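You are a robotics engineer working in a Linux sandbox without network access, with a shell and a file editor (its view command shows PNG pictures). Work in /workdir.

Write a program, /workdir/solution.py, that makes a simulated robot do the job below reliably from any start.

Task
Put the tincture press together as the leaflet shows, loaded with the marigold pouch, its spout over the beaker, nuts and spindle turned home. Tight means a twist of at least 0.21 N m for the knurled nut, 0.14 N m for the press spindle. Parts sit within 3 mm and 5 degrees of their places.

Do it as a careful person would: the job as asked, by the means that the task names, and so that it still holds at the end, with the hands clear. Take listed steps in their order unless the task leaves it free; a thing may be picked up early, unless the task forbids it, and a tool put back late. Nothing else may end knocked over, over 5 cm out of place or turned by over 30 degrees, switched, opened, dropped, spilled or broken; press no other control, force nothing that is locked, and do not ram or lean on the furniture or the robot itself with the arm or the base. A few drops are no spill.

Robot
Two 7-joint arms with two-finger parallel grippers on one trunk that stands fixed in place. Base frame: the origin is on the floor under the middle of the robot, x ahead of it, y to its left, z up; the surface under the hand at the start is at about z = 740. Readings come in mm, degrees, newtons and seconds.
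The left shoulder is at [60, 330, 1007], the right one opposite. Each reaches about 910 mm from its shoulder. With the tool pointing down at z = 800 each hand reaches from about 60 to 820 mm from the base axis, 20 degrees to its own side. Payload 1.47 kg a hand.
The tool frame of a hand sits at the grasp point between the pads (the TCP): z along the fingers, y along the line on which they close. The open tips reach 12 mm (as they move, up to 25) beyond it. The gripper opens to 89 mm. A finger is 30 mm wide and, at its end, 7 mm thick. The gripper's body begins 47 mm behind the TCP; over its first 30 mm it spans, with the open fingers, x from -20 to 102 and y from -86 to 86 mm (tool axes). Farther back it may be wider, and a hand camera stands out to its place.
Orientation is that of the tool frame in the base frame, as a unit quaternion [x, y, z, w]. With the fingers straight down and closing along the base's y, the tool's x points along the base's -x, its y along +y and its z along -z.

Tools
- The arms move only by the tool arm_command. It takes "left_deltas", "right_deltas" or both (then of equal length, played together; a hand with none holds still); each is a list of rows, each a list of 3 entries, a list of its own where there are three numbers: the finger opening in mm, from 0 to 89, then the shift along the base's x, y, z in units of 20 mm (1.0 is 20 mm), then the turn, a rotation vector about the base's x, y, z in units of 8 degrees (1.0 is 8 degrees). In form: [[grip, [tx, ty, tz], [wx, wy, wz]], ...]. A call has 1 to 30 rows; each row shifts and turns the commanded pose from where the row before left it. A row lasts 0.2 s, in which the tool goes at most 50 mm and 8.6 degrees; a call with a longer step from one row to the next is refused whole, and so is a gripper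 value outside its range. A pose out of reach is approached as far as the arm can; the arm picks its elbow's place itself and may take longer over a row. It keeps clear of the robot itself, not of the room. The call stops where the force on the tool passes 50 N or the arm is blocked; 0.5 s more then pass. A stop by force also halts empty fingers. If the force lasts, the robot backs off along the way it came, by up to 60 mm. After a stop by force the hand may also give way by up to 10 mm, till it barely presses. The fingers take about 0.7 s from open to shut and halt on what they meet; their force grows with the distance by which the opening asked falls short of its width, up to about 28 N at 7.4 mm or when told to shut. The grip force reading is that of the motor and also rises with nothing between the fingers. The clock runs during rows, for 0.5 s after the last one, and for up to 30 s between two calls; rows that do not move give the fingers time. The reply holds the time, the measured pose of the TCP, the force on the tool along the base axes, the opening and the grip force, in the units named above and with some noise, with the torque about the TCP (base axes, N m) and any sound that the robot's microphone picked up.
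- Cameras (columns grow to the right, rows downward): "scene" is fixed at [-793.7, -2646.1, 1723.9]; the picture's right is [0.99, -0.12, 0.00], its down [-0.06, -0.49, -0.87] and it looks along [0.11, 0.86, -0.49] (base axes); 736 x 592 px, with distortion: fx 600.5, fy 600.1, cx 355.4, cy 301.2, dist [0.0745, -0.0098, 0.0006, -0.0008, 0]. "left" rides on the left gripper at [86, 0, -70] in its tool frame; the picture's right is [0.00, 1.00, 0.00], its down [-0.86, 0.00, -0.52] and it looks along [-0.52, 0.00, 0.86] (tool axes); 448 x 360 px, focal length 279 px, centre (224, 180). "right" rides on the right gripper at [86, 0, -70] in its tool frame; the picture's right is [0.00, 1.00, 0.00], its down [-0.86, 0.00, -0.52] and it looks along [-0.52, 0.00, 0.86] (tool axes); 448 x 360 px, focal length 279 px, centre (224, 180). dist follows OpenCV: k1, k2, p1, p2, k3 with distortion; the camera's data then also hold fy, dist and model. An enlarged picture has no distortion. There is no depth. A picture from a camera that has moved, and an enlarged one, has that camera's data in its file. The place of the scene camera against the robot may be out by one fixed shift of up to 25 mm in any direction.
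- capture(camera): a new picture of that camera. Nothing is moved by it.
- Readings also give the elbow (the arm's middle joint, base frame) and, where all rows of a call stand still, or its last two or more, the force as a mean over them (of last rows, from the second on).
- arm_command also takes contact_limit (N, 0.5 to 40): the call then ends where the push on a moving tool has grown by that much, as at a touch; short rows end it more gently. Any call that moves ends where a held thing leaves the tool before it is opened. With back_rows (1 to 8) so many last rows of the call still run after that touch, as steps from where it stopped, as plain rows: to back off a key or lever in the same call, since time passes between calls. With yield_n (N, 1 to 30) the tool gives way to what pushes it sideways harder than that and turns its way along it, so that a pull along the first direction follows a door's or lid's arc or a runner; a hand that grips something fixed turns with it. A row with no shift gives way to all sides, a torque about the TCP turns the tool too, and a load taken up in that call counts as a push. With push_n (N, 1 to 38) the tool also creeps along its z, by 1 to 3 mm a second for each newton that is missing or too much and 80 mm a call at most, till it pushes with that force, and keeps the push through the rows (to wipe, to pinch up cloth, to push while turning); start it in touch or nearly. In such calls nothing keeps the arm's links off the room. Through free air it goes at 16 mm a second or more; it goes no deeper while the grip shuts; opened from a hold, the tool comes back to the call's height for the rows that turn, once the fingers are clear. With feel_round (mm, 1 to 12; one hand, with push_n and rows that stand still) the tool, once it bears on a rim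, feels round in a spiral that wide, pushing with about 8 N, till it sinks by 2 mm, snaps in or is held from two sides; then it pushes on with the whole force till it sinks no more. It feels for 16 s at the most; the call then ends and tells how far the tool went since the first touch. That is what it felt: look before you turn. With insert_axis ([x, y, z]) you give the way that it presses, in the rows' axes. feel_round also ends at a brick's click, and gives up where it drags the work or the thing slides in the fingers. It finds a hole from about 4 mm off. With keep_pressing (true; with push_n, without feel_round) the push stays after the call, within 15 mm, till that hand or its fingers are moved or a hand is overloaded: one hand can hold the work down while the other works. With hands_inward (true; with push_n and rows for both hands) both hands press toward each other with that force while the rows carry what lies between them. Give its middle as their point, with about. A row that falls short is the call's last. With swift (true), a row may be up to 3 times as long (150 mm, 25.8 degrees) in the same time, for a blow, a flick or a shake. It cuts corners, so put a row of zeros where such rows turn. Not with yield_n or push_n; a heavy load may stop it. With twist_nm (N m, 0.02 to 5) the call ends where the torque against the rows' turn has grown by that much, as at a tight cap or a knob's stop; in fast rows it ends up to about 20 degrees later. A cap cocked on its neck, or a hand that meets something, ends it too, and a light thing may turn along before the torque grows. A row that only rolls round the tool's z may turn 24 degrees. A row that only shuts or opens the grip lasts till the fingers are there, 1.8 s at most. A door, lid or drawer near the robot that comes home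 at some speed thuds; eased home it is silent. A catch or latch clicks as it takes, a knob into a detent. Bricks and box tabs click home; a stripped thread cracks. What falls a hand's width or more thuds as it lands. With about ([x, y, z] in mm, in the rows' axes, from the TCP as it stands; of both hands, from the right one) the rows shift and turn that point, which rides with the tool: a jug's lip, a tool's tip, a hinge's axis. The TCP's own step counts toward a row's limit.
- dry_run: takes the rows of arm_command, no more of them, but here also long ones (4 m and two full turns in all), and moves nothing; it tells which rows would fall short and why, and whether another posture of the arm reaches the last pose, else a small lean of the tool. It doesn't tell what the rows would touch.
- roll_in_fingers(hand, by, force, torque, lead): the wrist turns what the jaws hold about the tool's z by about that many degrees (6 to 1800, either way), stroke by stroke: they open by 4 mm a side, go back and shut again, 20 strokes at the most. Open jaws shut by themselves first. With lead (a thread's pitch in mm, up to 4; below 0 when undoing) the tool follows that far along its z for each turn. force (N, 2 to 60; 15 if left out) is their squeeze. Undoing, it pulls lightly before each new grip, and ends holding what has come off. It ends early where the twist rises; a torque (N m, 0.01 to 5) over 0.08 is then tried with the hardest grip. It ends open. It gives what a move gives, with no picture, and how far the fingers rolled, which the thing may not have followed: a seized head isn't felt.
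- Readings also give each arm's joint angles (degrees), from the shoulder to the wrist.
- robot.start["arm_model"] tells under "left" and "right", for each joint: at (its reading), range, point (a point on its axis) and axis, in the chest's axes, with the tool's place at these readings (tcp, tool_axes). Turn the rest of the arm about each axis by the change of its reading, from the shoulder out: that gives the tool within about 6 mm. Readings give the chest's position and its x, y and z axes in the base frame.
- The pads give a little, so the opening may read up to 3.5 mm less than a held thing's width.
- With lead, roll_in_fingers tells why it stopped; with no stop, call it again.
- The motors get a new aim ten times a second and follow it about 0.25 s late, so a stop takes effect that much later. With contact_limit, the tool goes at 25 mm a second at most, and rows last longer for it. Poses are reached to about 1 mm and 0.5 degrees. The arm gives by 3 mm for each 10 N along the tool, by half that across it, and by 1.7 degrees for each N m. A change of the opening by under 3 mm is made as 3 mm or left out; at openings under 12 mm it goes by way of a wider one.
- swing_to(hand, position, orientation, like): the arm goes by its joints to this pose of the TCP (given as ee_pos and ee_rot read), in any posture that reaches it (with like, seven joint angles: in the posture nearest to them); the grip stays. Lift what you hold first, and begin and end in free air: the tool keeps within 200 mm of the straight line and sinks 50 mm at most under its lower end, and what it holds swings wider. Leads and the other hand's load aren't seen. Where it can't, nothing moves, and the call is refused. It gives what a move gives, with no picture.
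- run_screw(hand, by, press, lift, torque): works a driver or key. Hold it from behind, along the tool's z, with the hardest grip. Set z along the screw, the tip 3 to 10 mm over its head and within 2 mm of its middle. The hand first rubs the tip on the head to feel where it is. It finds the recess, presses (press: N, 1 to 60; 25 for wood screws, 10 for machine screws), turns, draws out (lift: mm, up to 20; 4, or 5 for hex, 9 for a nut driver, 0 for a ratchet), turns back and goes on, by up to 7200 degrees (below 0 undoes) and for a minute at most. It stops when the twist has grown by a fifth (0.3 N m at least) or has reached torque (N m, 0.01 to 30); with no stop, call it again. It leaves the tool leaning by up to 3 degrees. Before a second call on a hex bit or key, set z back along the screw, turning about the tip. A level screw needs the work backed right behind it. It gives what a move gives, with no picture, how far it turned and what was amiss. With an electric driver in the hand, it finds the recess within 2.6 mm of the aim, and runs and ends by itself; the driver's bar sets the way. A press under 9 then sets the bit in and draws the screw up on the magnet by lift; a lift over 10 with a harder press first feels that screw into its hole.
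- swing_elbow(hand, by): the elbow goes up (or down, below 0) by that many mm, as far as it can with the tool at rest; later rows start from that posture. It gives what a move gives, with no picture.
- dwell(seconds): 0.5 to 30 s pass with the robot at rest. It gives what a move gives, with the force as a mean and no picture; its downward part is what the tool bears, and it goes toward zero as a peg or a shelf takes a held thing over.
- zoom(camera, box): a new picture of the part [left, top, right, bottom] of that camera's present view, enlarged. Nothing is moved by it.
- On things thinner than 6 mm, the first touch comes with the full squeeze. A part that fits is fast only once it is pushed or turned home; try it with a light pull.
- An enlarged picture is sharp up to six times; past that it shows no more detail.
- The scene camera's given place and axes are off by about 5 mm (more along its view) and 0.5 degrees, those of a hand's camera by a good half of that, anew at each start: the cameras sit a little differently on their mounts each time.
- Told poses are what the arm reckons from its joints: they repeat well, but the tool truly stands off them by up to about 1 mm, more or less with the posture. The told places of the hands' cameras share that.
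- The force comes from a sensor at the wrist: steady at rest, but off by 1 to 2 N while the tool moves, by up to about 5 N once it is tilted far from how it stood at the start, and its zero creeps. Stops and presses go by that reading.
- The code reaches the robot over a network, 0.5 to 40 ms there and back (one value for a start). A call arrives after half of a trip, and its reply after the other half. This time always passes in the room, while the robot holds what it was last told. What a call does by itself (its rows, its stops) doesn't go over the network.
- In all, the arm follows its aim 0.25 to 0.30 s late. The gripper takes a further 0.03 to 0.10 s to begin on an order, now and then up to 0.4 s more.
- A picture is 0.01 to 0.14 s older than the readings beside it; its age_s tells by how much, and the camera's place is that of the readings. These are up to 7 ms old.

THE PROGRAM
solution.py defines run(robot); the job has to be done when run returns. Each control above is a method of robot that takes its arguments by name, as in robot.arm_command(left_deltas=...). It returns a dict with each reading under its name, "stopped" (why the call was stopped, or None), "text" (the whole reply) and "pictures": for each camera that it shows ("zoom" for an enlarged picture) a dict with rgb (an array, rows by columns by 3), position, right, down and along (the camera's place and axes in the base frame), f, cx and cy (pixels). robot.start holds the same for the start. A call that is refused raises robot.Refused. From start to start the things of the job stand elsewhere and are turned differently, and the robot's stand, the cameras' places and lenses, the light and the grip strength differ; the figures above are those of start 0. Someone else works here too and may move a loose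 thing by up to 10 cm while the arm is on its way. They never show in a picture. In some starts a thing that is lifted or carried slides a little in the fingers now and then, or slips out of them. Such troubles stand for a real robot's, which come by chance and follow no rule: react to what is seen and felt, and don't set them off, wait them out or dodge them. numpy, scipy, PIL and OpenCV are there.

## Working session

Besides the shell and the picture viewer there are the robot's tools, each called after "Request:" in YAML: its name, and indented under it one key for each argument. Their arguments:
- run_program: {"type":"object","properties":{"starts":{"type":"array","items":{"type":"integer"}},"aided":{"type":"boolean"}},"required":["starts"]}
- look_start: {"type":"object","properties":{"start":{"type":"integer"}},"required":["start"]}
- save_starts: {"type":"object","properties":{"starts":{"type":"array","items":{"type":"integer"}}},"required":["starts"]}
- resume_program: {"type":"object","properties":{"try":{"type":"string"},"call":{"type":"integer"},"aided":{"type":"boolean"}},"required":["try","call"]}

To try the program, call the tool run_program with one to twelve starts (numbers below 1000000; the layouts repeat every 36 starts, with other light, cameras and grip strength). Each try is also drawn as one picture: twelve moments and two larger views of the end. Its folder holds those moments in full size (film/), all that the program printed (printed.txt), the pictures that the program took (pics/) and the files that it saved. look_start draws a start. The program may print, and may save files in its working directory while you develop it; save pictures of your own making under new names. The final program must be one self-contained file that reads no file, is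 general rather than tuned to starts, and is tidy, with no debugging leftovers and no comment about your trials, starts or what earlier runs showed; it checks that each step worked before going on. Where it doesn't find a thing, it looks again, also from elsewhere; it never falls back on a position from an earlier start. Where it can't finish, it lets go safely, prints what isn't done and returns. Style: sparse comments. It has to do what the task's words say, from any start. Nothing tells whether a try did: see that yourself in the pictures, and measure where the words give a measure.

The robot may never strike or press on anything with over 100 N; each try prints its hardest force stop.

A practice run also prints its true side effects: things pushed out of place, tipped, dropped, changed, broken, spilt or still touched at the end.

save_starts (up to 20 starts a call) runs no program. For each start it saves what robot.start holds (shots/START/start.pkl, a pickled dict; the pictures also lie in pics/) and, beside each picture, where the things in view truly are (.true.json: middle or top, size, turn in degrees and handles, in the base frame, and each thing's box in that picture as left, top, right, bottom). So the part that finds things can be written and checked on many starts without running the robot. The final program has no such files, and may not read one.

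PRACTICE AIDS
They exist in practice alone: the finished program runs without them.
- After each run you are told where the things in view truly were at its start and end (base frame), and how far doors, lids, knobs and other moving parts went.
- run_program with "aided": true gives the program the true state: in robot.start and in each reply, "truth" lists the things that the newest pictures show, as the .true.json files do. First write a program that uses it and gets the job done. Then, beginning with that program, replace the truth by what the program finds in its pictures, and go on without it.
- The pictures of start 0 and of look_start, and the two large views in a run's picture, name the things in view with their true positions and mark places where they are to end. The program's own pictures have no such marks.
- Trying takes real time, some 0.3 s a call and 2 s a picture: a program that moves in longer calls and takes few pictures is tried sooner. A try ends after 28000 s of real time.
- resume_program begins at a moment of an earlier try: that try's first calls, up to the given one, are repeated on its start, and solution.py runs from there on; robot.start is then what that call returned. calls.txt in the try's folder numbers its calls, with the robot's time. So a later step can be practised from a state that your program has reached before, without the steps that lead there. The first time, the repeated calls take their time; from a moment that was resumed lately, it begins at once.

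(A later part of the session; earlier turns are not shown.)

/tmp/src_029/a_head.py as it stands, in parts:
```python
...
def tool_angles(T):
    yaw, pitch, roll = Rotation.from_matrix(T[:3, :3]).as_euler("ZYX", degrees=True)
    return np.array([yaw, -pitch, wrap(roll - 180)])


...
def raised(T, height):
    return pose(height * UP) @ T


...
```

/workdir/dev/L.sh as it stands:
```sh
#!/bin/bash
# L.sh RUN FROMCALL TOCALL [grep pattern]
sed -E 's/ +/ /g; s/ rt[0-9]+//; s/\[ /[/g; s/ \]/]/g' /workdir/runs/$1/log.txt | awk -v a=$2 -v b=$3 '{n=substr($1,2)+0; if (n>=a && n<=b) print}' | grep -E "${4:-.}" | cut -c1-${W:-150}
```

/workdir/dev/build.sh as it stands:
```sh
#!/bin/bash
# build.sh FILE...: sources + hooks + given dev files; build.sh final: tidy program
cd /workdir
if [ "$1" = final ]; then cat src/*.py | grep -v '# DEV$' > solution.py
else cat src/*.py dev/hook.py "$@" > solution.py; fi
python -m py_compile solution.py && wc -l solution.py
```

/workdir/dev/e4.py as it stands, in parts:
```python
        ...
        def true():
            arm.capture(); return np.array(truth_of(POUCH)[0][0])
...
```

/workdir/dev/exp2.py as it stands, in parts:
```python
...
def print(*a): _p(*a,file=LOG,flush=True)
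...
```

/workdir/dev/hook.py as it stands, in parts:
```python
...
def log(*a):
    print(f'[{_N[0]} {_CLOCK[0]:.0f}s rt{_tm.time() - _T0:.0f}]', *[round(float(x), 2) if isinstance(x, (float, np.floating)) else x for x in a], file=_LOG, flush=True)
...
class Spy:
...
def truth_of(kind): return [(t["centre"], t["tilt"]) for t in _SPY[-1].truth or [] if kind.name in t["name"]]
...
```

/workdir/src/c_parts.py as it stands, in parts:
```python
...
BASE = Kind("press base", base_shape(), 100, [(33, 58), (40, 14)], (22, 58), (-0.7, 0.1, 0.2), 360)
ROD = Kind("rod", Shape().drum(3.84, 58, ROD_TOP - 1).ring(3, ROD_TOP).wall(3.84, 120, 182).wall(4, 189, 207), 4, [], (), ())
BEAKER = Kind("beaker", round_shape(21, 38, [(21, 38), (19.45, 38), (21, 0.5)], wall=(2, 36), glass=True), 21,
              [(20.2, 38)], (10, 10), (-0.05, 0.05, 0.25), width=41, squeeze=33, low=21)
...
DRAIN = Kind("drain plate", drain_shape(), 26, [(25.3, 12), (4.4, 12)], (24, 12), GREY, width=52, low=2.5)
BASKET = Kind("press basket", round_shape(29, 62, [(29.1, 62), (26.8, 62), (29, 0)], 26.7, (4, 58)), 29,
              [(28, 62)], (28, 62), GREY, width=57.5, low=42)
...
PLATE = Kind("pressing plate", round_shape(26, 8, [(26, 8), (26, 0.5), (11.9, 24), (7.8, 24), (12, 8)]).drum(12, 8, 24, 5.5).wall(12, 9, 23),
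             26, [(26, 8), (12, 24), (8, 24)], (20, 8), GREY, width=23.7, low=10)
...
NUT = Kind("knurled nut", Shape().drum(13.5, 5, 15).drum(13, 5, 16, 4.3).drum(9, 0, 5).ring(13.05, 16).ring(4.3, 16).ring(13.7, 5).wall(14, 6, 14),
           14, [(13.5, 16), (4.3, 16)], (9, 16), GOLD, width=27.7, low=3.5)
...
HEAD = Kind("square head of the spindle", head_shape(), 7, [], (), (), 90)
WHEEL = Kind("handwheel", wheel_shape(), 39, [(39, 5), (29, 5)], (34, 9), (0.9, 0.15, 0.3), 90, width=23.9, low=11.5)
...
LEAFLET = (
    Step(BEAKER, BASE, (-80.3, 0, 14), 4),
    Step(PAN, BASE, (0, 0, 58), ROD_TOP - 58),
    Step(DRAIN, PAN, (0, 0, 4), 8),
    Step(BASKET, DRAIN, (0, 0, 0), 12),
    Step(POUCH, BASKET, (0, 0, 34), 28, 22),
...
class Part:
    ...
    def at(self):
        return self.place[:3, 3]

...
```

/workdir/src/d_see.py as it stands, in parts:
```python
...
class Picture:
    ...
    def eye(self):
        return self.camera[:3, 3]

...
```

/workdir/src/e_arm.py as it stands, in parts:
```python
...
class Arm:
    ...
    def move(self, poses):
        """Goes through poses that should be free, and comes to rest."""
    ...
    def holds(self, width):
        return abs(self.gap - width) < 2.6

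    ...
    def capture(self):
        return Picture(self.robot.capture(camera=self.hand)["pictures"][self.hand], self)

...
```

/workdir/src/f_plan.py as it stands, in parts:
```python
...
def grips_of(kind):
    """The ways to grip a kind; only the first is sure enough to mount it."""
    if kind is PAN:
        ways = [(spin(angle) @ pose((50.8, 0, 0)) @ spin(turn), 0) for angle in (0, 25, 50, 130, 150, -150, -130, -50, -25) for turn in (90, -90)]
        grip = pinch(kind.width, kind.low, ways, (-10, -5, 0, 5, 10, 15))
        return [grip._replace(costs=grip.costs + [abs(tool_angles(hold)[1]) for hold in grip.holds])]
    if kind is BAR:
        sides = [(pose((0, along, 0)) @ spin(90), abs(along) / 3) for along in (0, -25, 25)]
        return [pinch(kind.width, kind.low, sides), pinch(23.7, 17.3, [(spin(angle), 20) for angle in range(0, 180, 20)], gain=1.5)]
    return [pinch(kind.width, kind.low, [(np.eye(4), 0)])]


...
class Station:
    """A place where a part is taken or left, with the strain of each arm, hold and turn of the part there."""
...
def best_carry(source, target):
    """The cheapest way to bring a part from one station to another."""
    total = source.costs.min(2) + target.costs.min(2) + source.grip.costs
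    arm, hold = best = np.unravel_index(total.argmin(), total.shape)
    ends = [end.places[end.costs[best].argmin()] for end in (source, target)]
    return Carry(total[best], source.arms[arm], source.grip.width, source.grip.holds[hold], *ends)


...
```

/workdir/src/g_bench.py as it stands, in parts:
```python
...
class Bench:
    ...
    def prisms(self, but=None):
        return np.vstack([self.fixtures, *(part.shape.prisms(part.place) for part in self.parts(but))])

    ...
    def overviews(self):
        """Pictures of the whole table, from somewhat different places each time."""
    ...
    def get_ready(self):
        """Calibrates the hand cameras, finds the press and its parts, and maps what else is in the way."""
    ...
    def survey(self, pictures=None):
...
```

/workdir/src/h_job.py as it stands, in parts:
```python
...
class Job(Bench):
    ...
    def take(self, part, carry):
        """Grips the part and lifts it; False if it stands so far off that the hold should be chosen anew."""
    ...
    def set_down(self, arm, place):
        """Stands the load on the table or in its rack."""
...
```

View /tmp/a.png

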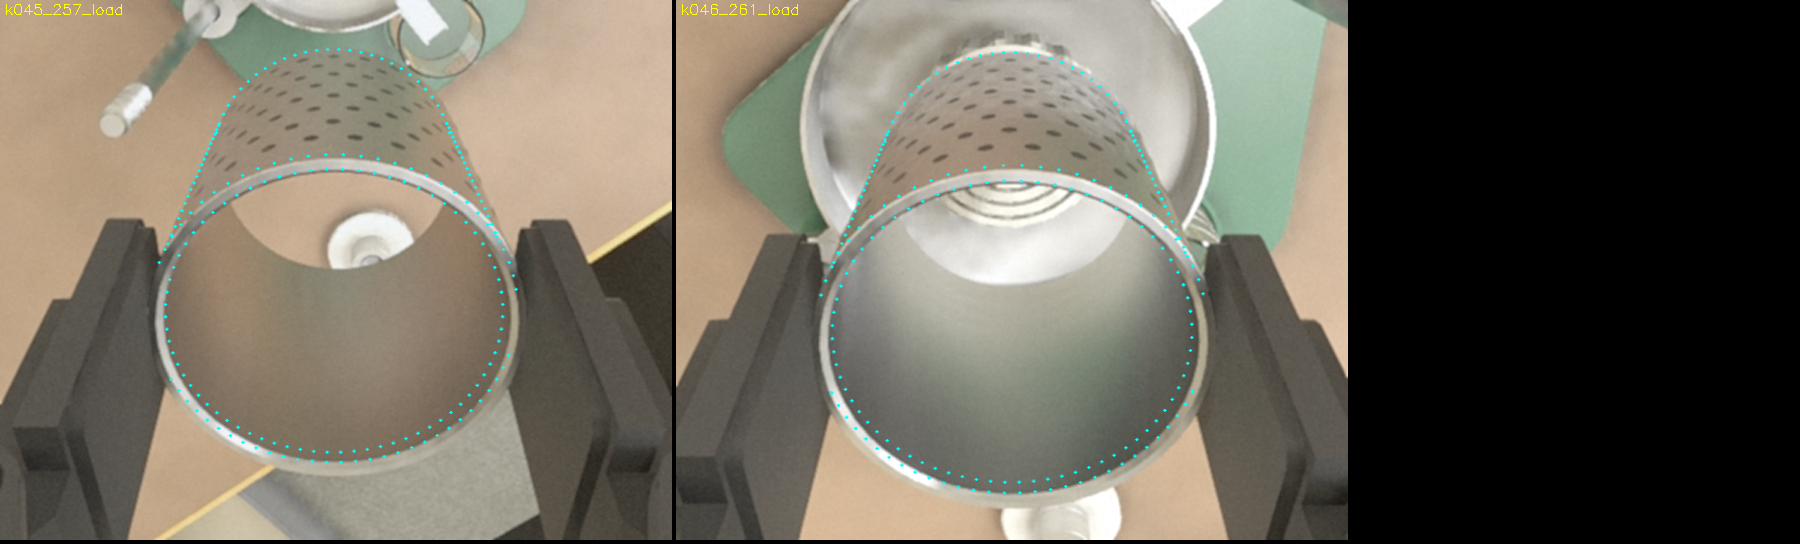

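```bash
cd /workdir
sed -i 's/pose((50.8, 0, 0))/pose((48.6, 0, 0))/' src/f_plan.py
cat > dev/e5.py <<'EOF'
import traceback
def run(robot):
    job = Job(Spy(robot))
    for kind in (BEAKER, DRAIN, BASKET, PLATE, NUT, WHEEL): kind.squeeze = kind.width - 2.7
    try:
        job.get_ready()
        order = [NUT, DRAIN, BEAKER, PLATE, BASKET, WHEEL]
        for k in range(24):
            kind = order[k % 6]
            parts = [p for p in job.loose if p.kind is kind]
            if not parts: continue
            part = min(parts, key=lambda p: p.at[0])
            st = Station(job.arms, kind, grips_of(kind)[0], part.place, job.prisms(but=part))
            carry = best_carry(st, st); arm = carry.arm; was = part.at.copy()
            if np.isinf(carry.cost): continue
            try:
                if not job.take(part, carry): continue
                place = arm.source
                arm.move([raised(arm.aim, 100)])
                job.set_down(arm, place)
            except Trouble as e:
                log('EVENT', k, repr(e), 'tool', arm.tool[:3, 3], tool_angles(arm.tool), 'was', was, 'hold z', (carry.source @ carry.hold)[2, 3], arm.gap, truth_of(kind))
                arm.load = None; arm.opening = 80; arm.move([raised(arm.aim, 90)]); arm.capture()
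                log('AFTER', truth_of(kind))
                job.survey(job.overviews()) if all(t < 9 for _, t in truth_of(kind)) else (part in job.loose and job.loose.remove(part))
    except Exception:
        log('FAIL', traceback.format_exc())
EOF
sed -i 's/        return abs(self.gap - width) < 2.6/        return abs(self.gap - width) < 2.6 and "left the tool" not in (self.stopped or "")/' src/e_arm.py
dev/build.sh dev/e5.py
```

```text
1734 solution.py
```

Request:
run_program:
  starts: [76,77,115,118,119,126]
  aided: true

```text
start 76: the program ran to its end; ended at 792 s after 745 calls; force stops 0; side effects: none; picture: runs/037_start76/film.png
truly, at the start (base frame, mm): small beaker middle [607.0, 14.0, 759.0], turned 12.0 degrees; juice pan middle [372.0, 417.0, 750.0], turned -114.0 degrees; drain plate middle [649.0, 544.0, 746.0], turned -3.0 degrees; press basket middle [381.0, 225.0, 771.0], turned 169.0 degrees; marigold pouch middle [537.0, 264.0, 761.0], turned 75.0 degrees; pressing plate middle [326.0, -75.0, 752.0], turned -142.0 degrees; spacer tube middle [538.0, -105.0, 804.0], turned -90.0 degrees; spacer tube middle [538.0, -160.0, 804.0], turned -90.0 degrees; crossbar middle [374.0, -218.0, 752.0], turned 105.0 degrees; handwheel middle [640.0, -113.0, 750.0], turned 101.0 degrees; knurled nut middle [305.0, 92.0, 748.0], turned -68.0 degrees; knurled nut middle [558.0, -62.0, 748.0], turned -94.0 degrees; press spindle middle [538.0, -230.0, 802.0], turned -90.0 degrees; press base middle [476.0, 70.0, 846.0], turned -90.0 degrees
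truly, at the end (base frame, mm): small beaker middle [608.0, 15.0, 759.0], turned 12.0 degrees; juice pan middle [372.0, 417.0, 750.0], turned -114.0 degrees; drain plate middle [650.0, 546.0, 746.0], turned -2.0 degrees; press basket middle [380.0, 224.0, 771.0], turned 171.0 degrees; marigold pouch middle [537.0, 264.0, 761.0], turned 75.0 degrees; pressing plate middle [424.0, -100.0, 752.0], turned -142.0 degrees; spacer tube middle [538.0, -105.0, 804.0], turned -90.0 degrees; spacer tube middle [538.0, -160.0, 804.0], turned -90.0 degrees; crossbar middle [374.0, -218.0, 752.0], turned 105.0 degrees; handwheel middle [637.0, -107.0, 750.0], turned 96.0 degrees; knurled nut middle [305.0, 91.0, 748.0], turned -72.0 degrees; knurled nut middle [558.0, -62.0, 748.0], turned -94.0 degrees; press spindle middle [538.0, -230.0, 802.0], turned -90.0 degrees; press base middle [476.0, 70.0, 846.0], turned -90.0 degrees; leaflet middle [767.0, 169.0, 873.0], turned -96.0 degrees; yarrow jar middle [841.0, -356.0, 805.0], turned -82.0 degrees

start 77: the program ran to its end; ended at 700 s after 621 calls; force stops 0; side effects: none; picture: runs/037_start77/film.png
truly, at the start (base frame, mm): small beaker middle [541.0, -113.0, 759.0], turned -135.0 degrees; juice pan middle [487.0, 325.0, 750.0], turned -174.0 degrees; drain plate middle [732.0, 176.0, 746.0], turned 134.0 degrees; press basket middle [525.0, 511.0, 771.0], turned 74.0 degrees; marigold pouch middle [631.0, 310.0, 761.0], turned -96.0 degrees; pressing plate middle [412.0, 116.0, 752.0], turned -75.0 degrees; spacer tube middle [638.0, -105.0, 804.0], turned -90.0 degrees; spacer tube middle [638.0, -160.0, 804.0], turned -90.0 degrees; crossbar middle [558.0, -356.0, 752.0], turned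 -2.0 degrees; handwheel middle [515.0, -255.0, 750.0], turned 123.0 degrees; knurled nut middle [682.0, -100.0, 748.0], turned -53.0 degrees; knurled nut middle [443.0, -90.0, 748.0], turned 10.0 degrees; press spindle middle [638.0, -230.0, 802.0], turned -90.0 degrees; press base middle [576.0, 70.0, 846.0], turned -90.0 degrees; yarrow jar middle [941.0, -357.0, 805.0], turned -82.0 degrees
truly, at the end (base frame, mm): small beaker middle [543.0, -114.0, 759.0], turned -135.0 degrees; juice pan middle [487.0, 325.0, 750.0], turned -174.0 degrees; drain plate middle [734.0, 174.0, 746.0], turned 133.0 degrees; press basket middle [525.0, 513.0, 771.0], turned 75.0 degrees; marigold pouch middle [631.0, 310.0, 761.0], turned -96.0 degrees; pressing plate middle [413.0, 118.0, 752.0], turned -74.0 degrees; spacer tube middle [638.0, -160.0, 804.0], turned -90.0 degrees; crossbar middle [558.0, -356.0, 752.0], turned -2.0 degrees; handwheel middle [516.0, -253.0, 750.0], turned 122.0 degrees; knurled nut middle [448.0, -87.0, 748.0], turned -2.0 degrees; press spindle middle [638.0, -230.0, 802.0], turned -90.0 degrees; press base middle [576.0, 70.0, 846.0], turned -90.0 degrees; yarrow jar middle [941.0, -357.0, 805.0], turned -82.0 degrees

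start 115: the program ran to its end; ended at 693 s after 650 calls; force stops 0; side effects: none; picture: runs/037_start115/film.png
truly, at the start (base frame, mm): small beaker middle [485.0, 33.0, 759.0], turned -168.0 degrees; juice pan middle [560.0, 304.0, 750.0], turned 67.0 degrees; drain plate middle [495.0, 107.0, 746.0], turned 96.0 degrees; press basket middle [718.0, 136.0, 771.0], turned -39.0 degrees; marigold pouch middle [757.0, 328.0, 761.0], turned -173.0 degrees; pressing plate middle [813.0, 211.0, 752.0], turned 15.0 degrees; spacer tube middle [738.0, -205.0, 804.0], turned -90.0 degrees; spacer tube middle [738.0, -260.0, 804.0], turned -90.0 degrees; crossbar middle [634.0, -267.0, 752.0], turned 96.0 degrees; handwheel middle [732.0, -472.0, 750.0], turned 50.0 degrees; knurled nut middle [793.0, -114.0, 748.0], turned 72.0 degrees; knurled nut middle [475.0, -176.0, 748.0], turned -23.0 degrees; press spindle middle [738.0, -330.0, 802.0], turned -90.0 degrees; press base middle [676.0, -30.0, 846.0], turned -90.0 degrees
truly, at the end (base frame, mm): small beaker middle [488.0, 35.0, 759.0], turned -167.0 degrees; juice pan middle [560.0, 304.0, 750.0], turned 67.0 degrees; drain plate middle [496.0, 107.0, 746.0], turned 96.0 degrees; press basket middle [719.0, 137.0, 771.0], turned -39.0 degrees; marigold pouch middle [757.0, 328.0, 761.0], turned -173.0 degrees; pressing plate middle [873.0, 160.0, 752.0], turned 21.0 degrees; spacer tube middle [738.0, -205.0, 804.0], turned -90.0 degrees; spacer tube middle [738.0, -260.0, 804.0], turned -90.0 degrees; crossbar middle [634.0, -267.0, 752.0], turned 96.0 degrees; handwheel middle [735.0, -472.0, 750.0], turned 45.0 degrees; knurled nut middle [475.0, -176.0, 748.0], turned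 -24.0 degrees; press spindle middle [738.0, -330.0, 802.0], turned -90.0 degrees

start 118: the program ran to its end; ended at 681 s after 583 calls; force stops 0; side effects: none; picture: runs/037_start118/film.png
truly, at the start (base frame, mm): small beaker middle [674.0, -144.0, 759.0], turned -48.0 degrees; juice pan middle [607.0, 313.0, 750.0], turned -175.0 degrees; drain plate middle [672.0, 186.0, 746.0], turned -59.0 degrees; press basket middle [717.0, 464.0, 771.0], turned -95.0 degrees; marigold pouch middle [824.0, 184.0, 761.0], turned 8.0 degrees; pressing plate middle [500.0, 46.0, 752.0], turned 142.0 degrees; spacer tube middle [738.0, -155.0, 804.0], turned -90.0 degrees; spacer tube middle [738.0, -210.0, 804.0], turned -90.0 degrees; crossbar middle [849.0, -253.0, 752.0], turned -102.0 degrees; handwheel middle [572.0, -239.0, 750.0], turned -152.0 degrees; knurled nut middle [549.0, 148.0, 748.0], turned -59.0 degrees; knurled nut middle [467.0, -236.0, 748.0], turned 106.0 degrees; press spindle middle [738.0, -280.0, 802.0], turned -90.0 degrees; press base middle [676.0, 20.0, 846.0], turned -90.0 degrees
truly, at the end (base frame, mm): small beaker middle [675.0, -139.0, 759.0], turned -49.0 degrees; juice pan middle [607.0, 313.0, 750.0], turned -175.0 degrees; drain plate middle [672.0, 186.0, 746.0], turned -58.0 degrees; press basket middle [717.0, 465.0, 771.0], turned -93.0 degrees; marigold pouch middle [824.0, 184.0, 761.0], turned 8.0 degrees; pressing plate middle [500.0, 50.0, 752.0], turned 142.0 degrees; spacer tube middle [738.0, -155.0, 804.0], turned -90.0 degrees; spacer tube middle [738.0, -210.0, 804.0], turned -90.0 degrees; crossbar middle [849.0, -253.0, 752.0], turned -102.0 degrees; handwheel middle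 [569.0, -235.0, 750.0], turned -160.0 degrees; knurled nut middle [549.0, 148.0, 748.0], turned -59.0 degrees; knurled nut middle [466.0, -233.0, 748.0], turned 108.0 degrees; press spindle middle [738.0, -280.0, 802.0], turned -90.0 degrees; press base middle [676.0, 20.0, 846.0], turned -90.0 degrees

start 119: the program ran to its end; ended at 771 s after 680 calls; force stops 0; side effects: none; picture: runs/037_start119/film.png
truly, at the start (base frame, mm): small beaker middle [755.0, -285.0, 759.0], turned -120.0 degrees; juice pan middle [518.0, 147.0, 750.0], turned -176.0 degrees; drain plate middle [486.0, 18.0, 746.0], turned 158.0 degrees; press basket middle [782.0, 345.0, 771.0], turned 57.0 degrees; marigold pouch middle [675.0, 164.0, 761.0], turned -159.0 degrees; pressing plate middle [767.0, -127.0, 752.0], turned 114.0 degrees; spacer tube middle [688.0, -255.0, 804.0], turned -90.0 degrees; spacer tube middle [688.0, -310.0, 804.0], turned -90.0 degrees; crossbar middle [615.0, -392.0, 752.0], turned 94.0 degrees; handwheel middle [489.0, -352.0, 750.0], turned 36.0 degrees; knurled nut middle [459.0, -226.0, 748.0], turned -18.0 degrees; knurled nut middle [878.0, -250.0, 748.0], turned -156.0 degrees; press spindle middle [688.0, -380.0, 802.0], turned -90.0 degrees; press base middle [626.0, -80.0, 846.0], turned -90.0 degrees
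truly, at the end (base frame, mm): small beaker middle [759.0, -282.0, 759.0], turned -120.0 degrees; juice pan middle [518.0, 147.0, 750.0], turned -176.0 degrees; drain plate middle [488.0, 19.0, 746.0], turned 158.0 degrees; press basket middle [787.0, 344.0, 771.0], turned 62.0 degrees; marigold pouch middle [675.0, 164.0, 761.0], turned -159.0 degrees; pressing plate middle [770.0, -126.0, 752.0], turned 114.0 degrees; spacer tube middle [688.0, -310.0, 804.0], turned -90.0 degrees; crossbar middle [615.0, -392.0, 752.0], turned 94.0 degrees; handwheel middle [517.0, -418.0, 750.0], turned 36.0 degrees; knurled nut middle [459.0, -225.0, 748.0], turned -16.0 degrees; knurled nut middle [878.0, -250.0, 748.0], turned -156.0 degrees; press spindle middle [688.0, -380.0, 802.0], turned -90.0 degrees; press base middle [626.0, -80.0, 846.0], turned -90.0 degrees

start 126: the program ran to its end; ended at 756 s after 675 calls; force stops 0; side effects: none; picture: runs/037_start126/film.png
truly, at the start (base frame, mm): small beaker middle [551.0, 233.0, 759.0], turned 170.0 degrees; juice pan middle [541.0, 395.0, 750.0], turned -151.0 degrees; drain plate middle [764.0, 260.0, 746.0], turned 3.0 degrees; press basket middle [757.0, 169.0, 771.0], turned 12.0 degrees; marigold pouch middle [740.0, 381.0, 761.0], turned 27.0 degrees; pressing plate middle [487.0, 133.0, 752.0], turned -165.0 degrees; spacer tube middle [688.0, -155.0, 804.0], turned -90.0 degrees; spacer tube middle [688.0, -210.0, 804.0], turned -90.0 degrees; crossbar middle [697.0, -433.0, 752.0], turned -11.0 degrees; handwheel middle [461.0, -365.0, 750.0], turned -23.0 degrees; knurled nut middle [818.0, -166.0, 748.0], turned 34.0 degrees; knurled nut middle [445.0, -209.0, 748.0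], turned -29.0 degrees; press spindle middle [688.0, -280.0, 802.0], turned -90.0 degrees; press base middle [626.0, 20.0, 846.0], turned -90.0 degrees
truly, at the end (base frame, mm): small beaker middle [552.0, 231.0, 759.0], turned 171.0 degrees; juice pan middle [541.0, 395.0, 750.0], turned -151.0 degrees; press basket middle [759.0, 168.0, 771.0], turned 11.0 degrees; marigold pouch middle [740.0, 381.0, 761.0], turned 27.0 degrees; pressing plate middle [487.0, 135.0, 752.0], turned -165.0 degrees; spacer tube middle [688.0, -155.0, 804.0], turned -90.0 degrees; spacer tube middle [688.0, -210.0, 804.0], turned -90.0 degrees; crossbar middle [697.0, -433.0, 752.0], turned -11.0 degrees; handwheel middle [460.0, -365.0, 750.0], turned -22.0 degrees; knurled nut middle [818.0, -166.0, 748.0], turned 34.0 degrees; knurled nut middle [445.0, -209.0, 748.0], turned -30.0 degrees; press spindle middle [688.0, -280.0, 802.0], turned -90.0 degrees; press base middle [626.0, 20.0, 846.0], turned -90.0 degrees
```

```bash
cd /workdir && for s in 76 77 115 118 119 126; do echo == $s; W=260 dev/L.sh 037_start$s 103 99999 "EVENT|AFTER|FAIL|Error|STOP|SOUND"; grep -c ' grip ' runs/037_start$s/log.txt; done;  W=100 dev/L.sh 037_start77 103 99999 " grip " | head -7
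```

```text
== 76
[292 333s] EVENT 9 Lost('the pressing plate is not where it was') tool [330.3 -79. 776.6] [-59.7 -9.93 0.25] was [326.79 -74.48 740.3] hold z 777.42 39.8 [([424.0, -99.0, 752.0], 0)]
[294 334s] AFTER [([424.0, -99.0, 752.0], 0)]
[462 459s] STOP stopped in row 5 (right hand): the held thing left the tool; the commanded pose is now the measured one
[462 459s] EVENT 12 Lost('the knurled nut slipped from the fingers') tool [304.8 97.5 789.7] [89.93 -9.9 0.16] was [305.77 91.6 740.] hold z 770.47 24.2 [([305.0, 91.0, 748.0], 0), ([558.0, -62.0, 748.0], 0)]
[464 460s] AFTER [([305.0, 91.0, 748.0], 0), ([558.0, -62.0, 748.0], 0)]
23
== 77
[229 238s] STOP stopped in row 8 (left hand): the held thing left the tool; the commanded pose is now the measured one
[229 238s] EVENT 6 Lost('the knurled nut slipped from the fingers') tool [443.8 -91.1 800.1] [-50.16 0.1 0.05] was [443.7 -90.61 740.73] hold z 768.97 24.4 [([682.0, -100.0, 748.0], 0), ([448.0, -86.0, 748.0], 0)]
[231 239s] AFTER [([682.0, -100.0, 748.0], 0), ([448.0, -86.0, 748.0], 0)]
24
== 115
[292 322s] STOP stopped in row 4 (left hand): the held thing left the tool; the commanded pose is now the measured one
[292 322s] SOUND heard: thud
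[292 322s] EVENT 9 Lost('the pressing plate slipped from the fingers') tool [809.3 210.2 924.] [-0.42 19.92 0.42] was [814.06 210.78 740.3] hold z 778.82 20.4 [([869.0, 161.0, 756.0], 1)]
[294 323s] AFTER [([873.0, 160.0, 752.0], 0)]
[588 666s] STOP stopped in row 4 (right hand): the held thing left the tool; the commanded pose is now the measured one
[588 666s] SOUND heard: thud
[588 666s] EVENT 23 Lost('the handwheel slipped from the fingers') tool [733.5 -467.9 836.3] [-45.12 9.95 0.28] was [735.2 -471.64 739.38] hold z 777.99 19.6 [([735.0, -472.0, 750.0], 0)]
[590 668s] AFTER [([735.0, -472.0, 750.0], 0)]
22
== 118
24
== 119
[190 198s] STOP stopped in row 8 (left hand): the held thing left the tool; the commanded pose is now the measured one
[190 198s] EVENT 4 Lost('the press basket slipped from the fingers') tool [776.8 344.7 841.3] [-0.24 15.29 0.03] was [781.48 344.37 740.] hold z 806.44 54.7 [([786.0, 345.0, 771.0], 0)]
[192 199s] AFTER [([786.0, 345.0, 771.0], 0)]
[259 237s] EVENT 5 Lost('the handwheel is not where it was') tool [494.2 -349.1 778.4] [36.5 -10.16 -0.03] was [490.62 -353.24 740.] hold z 778.61 39.7 [([513.0, -418.0, 750.0], 0)]
[261 239s] AFTER [([513.0, -418.0, 750.0], 0)]
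23
== 126
[189 199s] STOP stopped in row 10 (left hand): the held thing left the tool; the commanded pose is now the measured one
[189 199s] EVENT 4 Lost('the press basket slipped from the fingers') tool [751.7 170.1 851.2] [-10.07 15.35 -0.03] was [756.83 168.5 740.] hold z 806.44 53.3 [([757.0, 169.0, 771.0], 0)]
[191 200s] AFTER [([757.0, 169.0, 771.0], 0)]
[476 542s] STOP stopped in row 4 (left hand): the held thing left the tool; the commanded pose is now the measured one
[476 542s] SOUND heard: thud
[476 542s] EVENT 16 Lost('the press basket slipped from the fingers') tool [751.9 169. 952.3] [-9.7 15. -0.11] was [757.37 169.53 740.07] hold z 806.51 53.3 [([758.0, 169.0, 771.0], 0)]
[478 543s] AFTER [([758.0, 169.0, 771.0], 0)]
24
[112 86s] grip 28.1 18.4 [0.07 -0.16 0.19] grasp [0.6 0. 0.03] y -0.31
[130 109s] grip 51.6 16.6 [-0.02 -0.09 0.16] grasp [0.16 0. -0.53] y -0.65
[148 133s] grip 40.4 16.5 [-0.02 -0.11 0.12] grasp [0.05 0. -0.45] y -0.04
[168 161s] grip 23.6 16.8 [-0.3 -0.21 0.45] grasp [-1.23 0. 1.13] y 0.08
[188 187s] grip 57.6 16.7 [0.13 0. 0.18] grasp [0.31 0. 0.01] y 0.3
[208 212s] grip 24.0 16.5 [-0.32 -0.28 0.43] grasp [-0.65 0. 0.76] y -0.25
[228 236s] grip 28.1 18.3 [-0.17 -0.1 0.21] grasp [0.53 0. -0.7] y -0.22
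```

```bash
cd /workdir; W=60 dev/L.sh 037_start126 103 99999 " grip " | head -7; cat dev/t5.py; ls runs/036_start119/state*
```

```text
[112 89s] grip 28.1 4.6 [0.28 0.06 0.16] grasp [-0.09 0. -0.
[130 118s] grip 50.8 1.3 [-0.13 0.36 0.17] grasp [0.13 0. 0.
[148 139s] grip 41.9 18.6 [-0.06 0.22 0.32] grasp [0.02 0. 0
[168 169s] grip 23.6 4.7 [-0.61 0. 0.62] grasp [-0.81 0. 0.5
[188 196s] grip 58.3 19.7 [-0.36 0.35 0.36] grasp [-0.27 0. 
[259 245s] grip 23.9 5.7 [-0.28 -0.37 -0.18] grasp [-0.36 0.
[279 275s] grip 28.1 4.3 [-0.41 0.23 -0.01] grasp [-0.02 0. 
from lib import *
from lay import layout
import types,time
K={s.kind.name:s.kind for s in LEAFLET}; K['small beaker']=BEAKER
def truth_parts(s):
    out=[]
    for t in layout(s%36):
        k=K.get(t['name'])
        if not k: continue
        at=np.array([*t['centre'][:2],t['foot_top_z'][0]]); yaw=t['yaw']*bool(k.period)
        if k is PAN: yaw+=90; at=at+10.3*heading(yaw)
        if k is BAR: yaw+=90
        out.append(Part(k,pose(at,yaw*UP)))
        if k is SPINDLE: base=Part(BASE,pose((at[0]-30,at[1]+300,740)))
    return base,out
S=pickle.load(open(glob.glob('/workdir/runs/029_start78/state_0_*')[0],'rb'))
def make(s):
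    job=Job(types.SimpleNamespace(start=pickle.load(open(f'/workdir/shots/{s%36}/start.pkl','rb'))))
    base,job.loose=truth_parts(s); job.press=[base]+[Part(ROD,base.place@pose((*at,0))) for at in RODS]
    d=base.at[:2]-(558,-30); job.fixtures=S['fixtures'].copy(); job.fixtures[1:,:2]+=d; job.free_table=S['free_table'].copy(); job.free_table[:,:2]+=d
    for i,side in ((-2,1),(-1,-1)): job.fixtures[i,1]=side*(50+max(540,*(side*p.at[1]+160 for p in job.parts())))
    job.fixtures[1:6]=np.vstack([p.kind.rack.prisms(pose(p.at)) for p in job.loose if p.kind.rack])
    for a in job.arms: a.aim=a.rest
    return job
def hop(job,arm,goal):
    arm.aim=route(arm,goal,job.prisms())[-1]
if __name__=='__main__':
  for s in range(int(sys.argv[1]),int(sys.argv[2])):
    job=make(s); line=f'{s:2d} {job.press[0].at[:2].astype(int)} '; t0=time.process_time(); cost=[0]
    log=lambda *a: cost.__setitem__(0,a[3]) if a[0]=='PLAN' else None
    for st in LEAFLET:
        k=st.kind
        if st.onto is HEAD: job.press.append(Part(HEAD,raised(job.press[-1].place,99)@spin(20)))
        try:
            for _ in range(3):
                part,c,direct=job.plan(st); arm=c.arm; arm.gap=arm.opening=c.width+PLAY
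                if cost[0]>60 or not direct: line+=f"{k.name.split()[-1][:4]} {arm.hand[0]}{tool_angles(c.hold)[1]:.0f} w{c.width}:{cost[0]:.0f}{'' if direct else ' RELAY'+str(c.target[:2,3].astype(int))} "
                for a in job.arms: a.aim=a.rest
                if direct:
                    over=raised(c.target,job.rise(st))@c.hold; g=job.guides(st)
                    for stand in ([stood_back(over)] if len(g)==1 else [stood_back(pose((r.at-over[:3,3])*(1,1,0))@over) for r in g]): hop(job,arm,stand)
                    hop(job,arm,raised(c.target,st.depth+25)@c.hold)
                hop(job,arm,raised(c.source@c.hold,HOVER))
                job.loose.remove(part); arm.load,arm.grasp=part,inverse(c.hold); arm.gap=arm.opening=c.width; arm.aim=raised(c.source@c.hold,k.lift)
                if direct: hop(job,arm,stood_back(over)); hop(job,arm,over)
                else: hop(job,arm,raised(c.target,k.lift)@c.hold)
                arm.load=None; part.place=raised(c.target,-st.sink*direct); (job.press if direct else job.loose).append(part)
                if direct: break
            if st.pitch:
                a,start,sweep=best_stroke(job.arms,part,job.prisms(but=part))
                if sweep<100: line+=f'sweep {k.name[-3:]} {a.hand[0]}{sweep} '
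                a.aim=a.rest; hop(job,a,raised(start,35+st.sink))
        except Trouble as e:
            line+=f'!!! {k.name}: {e} '
            for a in job.arms: a.load=None
            job.press.append(Part(k,raised(job.seat(st),-st.sink)))
    print(line,f'{time.process_time()-t0:.0f}s',flush=True)
runs/036_start119/state_0_102.pkl
runs/036_start119/state_10_900.pkl
runs/036_start119/state_1_139.pkl
runs/036_start119/state_2_301.pkl
runs/036_start119/state_3_343.pkl
runs/036_start119/state_4_456.pkl
runs/036_start119/state_5_496.pkl
runs/036_start119/state_6_532.pkl
runs/036_start119/state_7_568.pkl
runs/036_start119/state_8_601.pkl
runs/036_start119/state_9_647.pkl
runs/036_start119/state_9s_676.pkl
```

View /workdir/runs/036_start119/film.png

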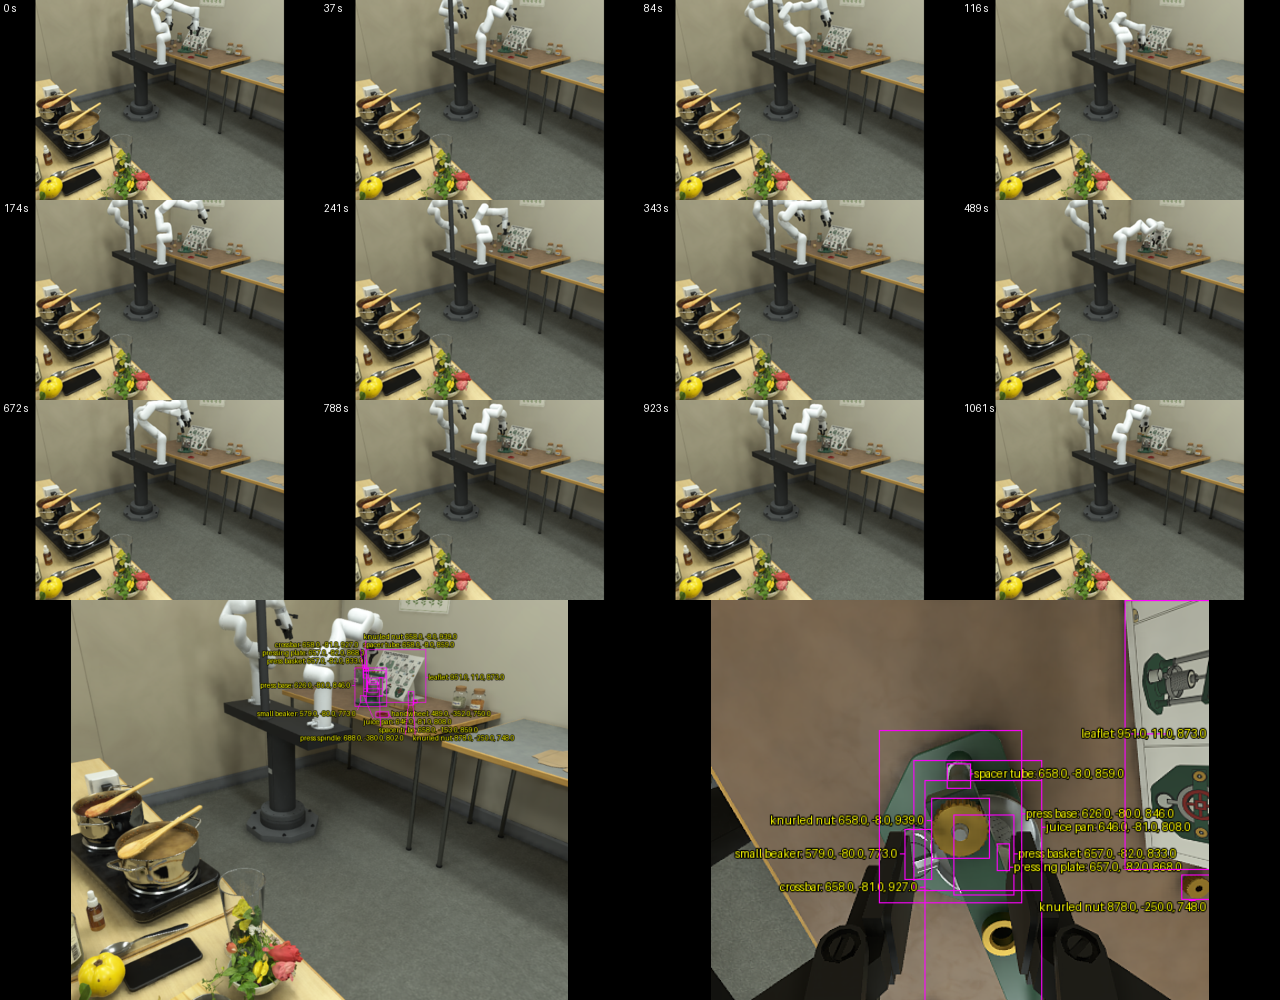

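```bash
cd /workdir/dev && cat t8.py; cat > t10.py <<'EOF'
from lib import *
import types
KINDS = {k.name: k for k in (BASE, ROD, HEAD, *(s.kind for s in LEAFLET))}
def load(f, s=0):
    job=Job(types.SimpleNamespace(start=pickle.load(open(f'/workdir/shots/{s}/start.pkl','rb'))))
    S=pickle.load(open(glob.glob(f)[0],'rb'))
    job.press, job.loose = ([Part(KINDS[n], T) for n, T in S[k]] for k in ('press', 'loose'))
    job.fixtures, job.free_table, job.surveys = S['fixtures'], S['free_table'], S['surveys']
    for a, d in zip(job.arms, S['arms']): a.__dict__.update(d)
    return job
if __name__=='__main__':
    job=load('/workdir/runs/036_start119/state_10_*')
    F=job.fixtures; print(F[(F[:,1]<-120)&(F[:,1]>-330)&(F[:,0]>800)][:,[0,1,3,4,7]]@np.eye(5)-0)
    print([(round(f[0]-f[3]),round(f[1]),round(f[7])) for f in F[6:] if f[7]<900 and f[7]!=860])
EOF
python t10.py; python - <<'EOF'
import json,glob
for f in glob.glob('/workdir/shots/11/pics/*.true.json')[:3]:
    d=json.load(open(f))
    for t in (d if isinstance(d,list) else d.get('things',[])):
        if 'leaf' in t['name'] or 'jar' in t['name']: print(t)
EOF
```

```text
from t5 import *
ims=[]
for s,kind in ((2,BAR),(10,BAR),(22,BAR),(33,BAR),(8,BAR),(11,NUT)):
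    job=make(s); im=np.full((560,700,3),255,np.uint8)
    px=lambda p:(int(350-p[1]*.5),int(560-(p[0]-0)*.5))
    k=[st.kind for st in LEAFLET].index(kind)
    for st in LEAFLET[:k]:
        p=[p for p in job.loose if p.kind is st.kind][0]; job.loose.remove(p); p.place=raised(job.seat(st),-st.sink); job.press.append(p)
    for x,y,yaw,hx,hy,r,b,top in job.prisms():
        c=(150,150,150) if top>900 else (0,0,200)
        if r: cv2.circle(im,px((x,y)),int(r*.5),c,1)
        else: cv2.polylines(im,[np.array([px(p) for p in apply(pose((x,y,0),yaw*UP),[(hx,hy,0),(-hx,hy,0),(-hx,-hy,0),(hx,-hy,0)])])],True,c,1)
    for part in [p for p in job.loose if p.kind is kind]:
        pr=job.prisms(but=part); a=Station(job.arms,kind,part.place,pr,opening_for(kind),kind.lift); b=Station(job.arms,kind,job.seat(LEAFLET[k]),pr,kind.width+9,job.rise(LEAFLET[k]))
        free=Station(job.arms,kind,part.place,pr[:1],opening_for(kind),kind.lift)
        print(s,part.at,round(yaw_of(part.place)),'src',a.costs.min((1,2)),'no obstacles',free.costs.min((1,2)),'tgt',b.costs.min((1,2)),'n',np.isfinite(a.costs).sum(),np.isfinite(b.costs).sum())
        print('   src tilts',sorted({round(tool_angles(holds_of(kind)[0][i])[1]) for i in np.argwhere(np.isfinite(a.costs))[:,1]}),'tgt',sorted({round(tool_angles(holds_of(kind)[0][i])[1]) for i in np.argwhere(np.isfinite(b.costs))[:,1]}), 'free st',len(job.free_stations(part)))
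    cv2.putText(im,str(s),(5,20),0,.7,(0,0,0)); ims.append(im)
tile(ims,'/tmp/a.png')
[[1210.  -327.5  150.    17.5  890. ]
 [1240.  -327.5  120.    17.5 1030. ]
 [1210.  -297.5  150.    17.5  890. ]
 [1240.  -297.5  120.    17.5 1030. ]
 [1210.  -267.5  150.    17.5  890. ]
 [1240.  -267.5  120.    17.5 1030. ]
 [1210.  -237.5  150.    17.5  890. ]
 [1240.  -237.5  120.    17.5 1030. ]
 [ 995.  -207.5  150.    17.5  790. ]
 [1007.5 -207.5  137.5   17.5  860. ]
 [1025.  -207.5  120.    17.5  940. ]
 [1045.  -207.5  100.    17.5 1030. ]
 [ 985.  -177.5  150.    17.5  790. ]
 [ 997.5 -177.5  137.5   17.5  860. ]
 [1015.  -177.5  120.    17.5  940. ]
 [1035.  -177.5  100.    17.5 1030. ]
 [ 985.  -147.5  150.    17.5  790. ]
 [ 997.5 -147.5  137.5   17.5  860. ]
 [1015.  -147.5  120.    17.5  940. ]
 [1035.  -147.5  100.    17.5 1030. ]]
[(995, -688, 890), (970, -658, 890), (970, -628, 890), (970, -598, 890), (980, -568, 890), (955, -538, 890), (950, -508, 890), (955, -478, 890), (1060, -448, 890), (1060, -418, 890), (1060, -388, 890), (1060, -358, 890), (1060, -328, 890), (1060, -298, 890), (1060, -268, 890), (1060, -238, 890), (845, -208, 790), (835, -178, 790), (835, -148, 790), (840, -118, 790), (840, -88, 790), (845, -58, 790), (850, -28, 790), (850, 2, 790), (855, 32, 790), (855, 62, 790), (860, 92, 790), (865, 122, 790), (865, 152, 790), (870, 182, 790), (875, 212, 790), (880, 242, 790), (1060, 272, 890), (1060, 302, 890), (1060, 332, 890), (1060, 362, 890), (950, 392, 890), (950, 422, 890), (950, 452, 890), (970, 482, 890), (1060, 512, 890), (1060, 542, 890), (720, 572, 890), (720, 602, 890), (720, 632, 890), (720, 662, 890), (720, 692, 890), (720, 722, 890)]
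```

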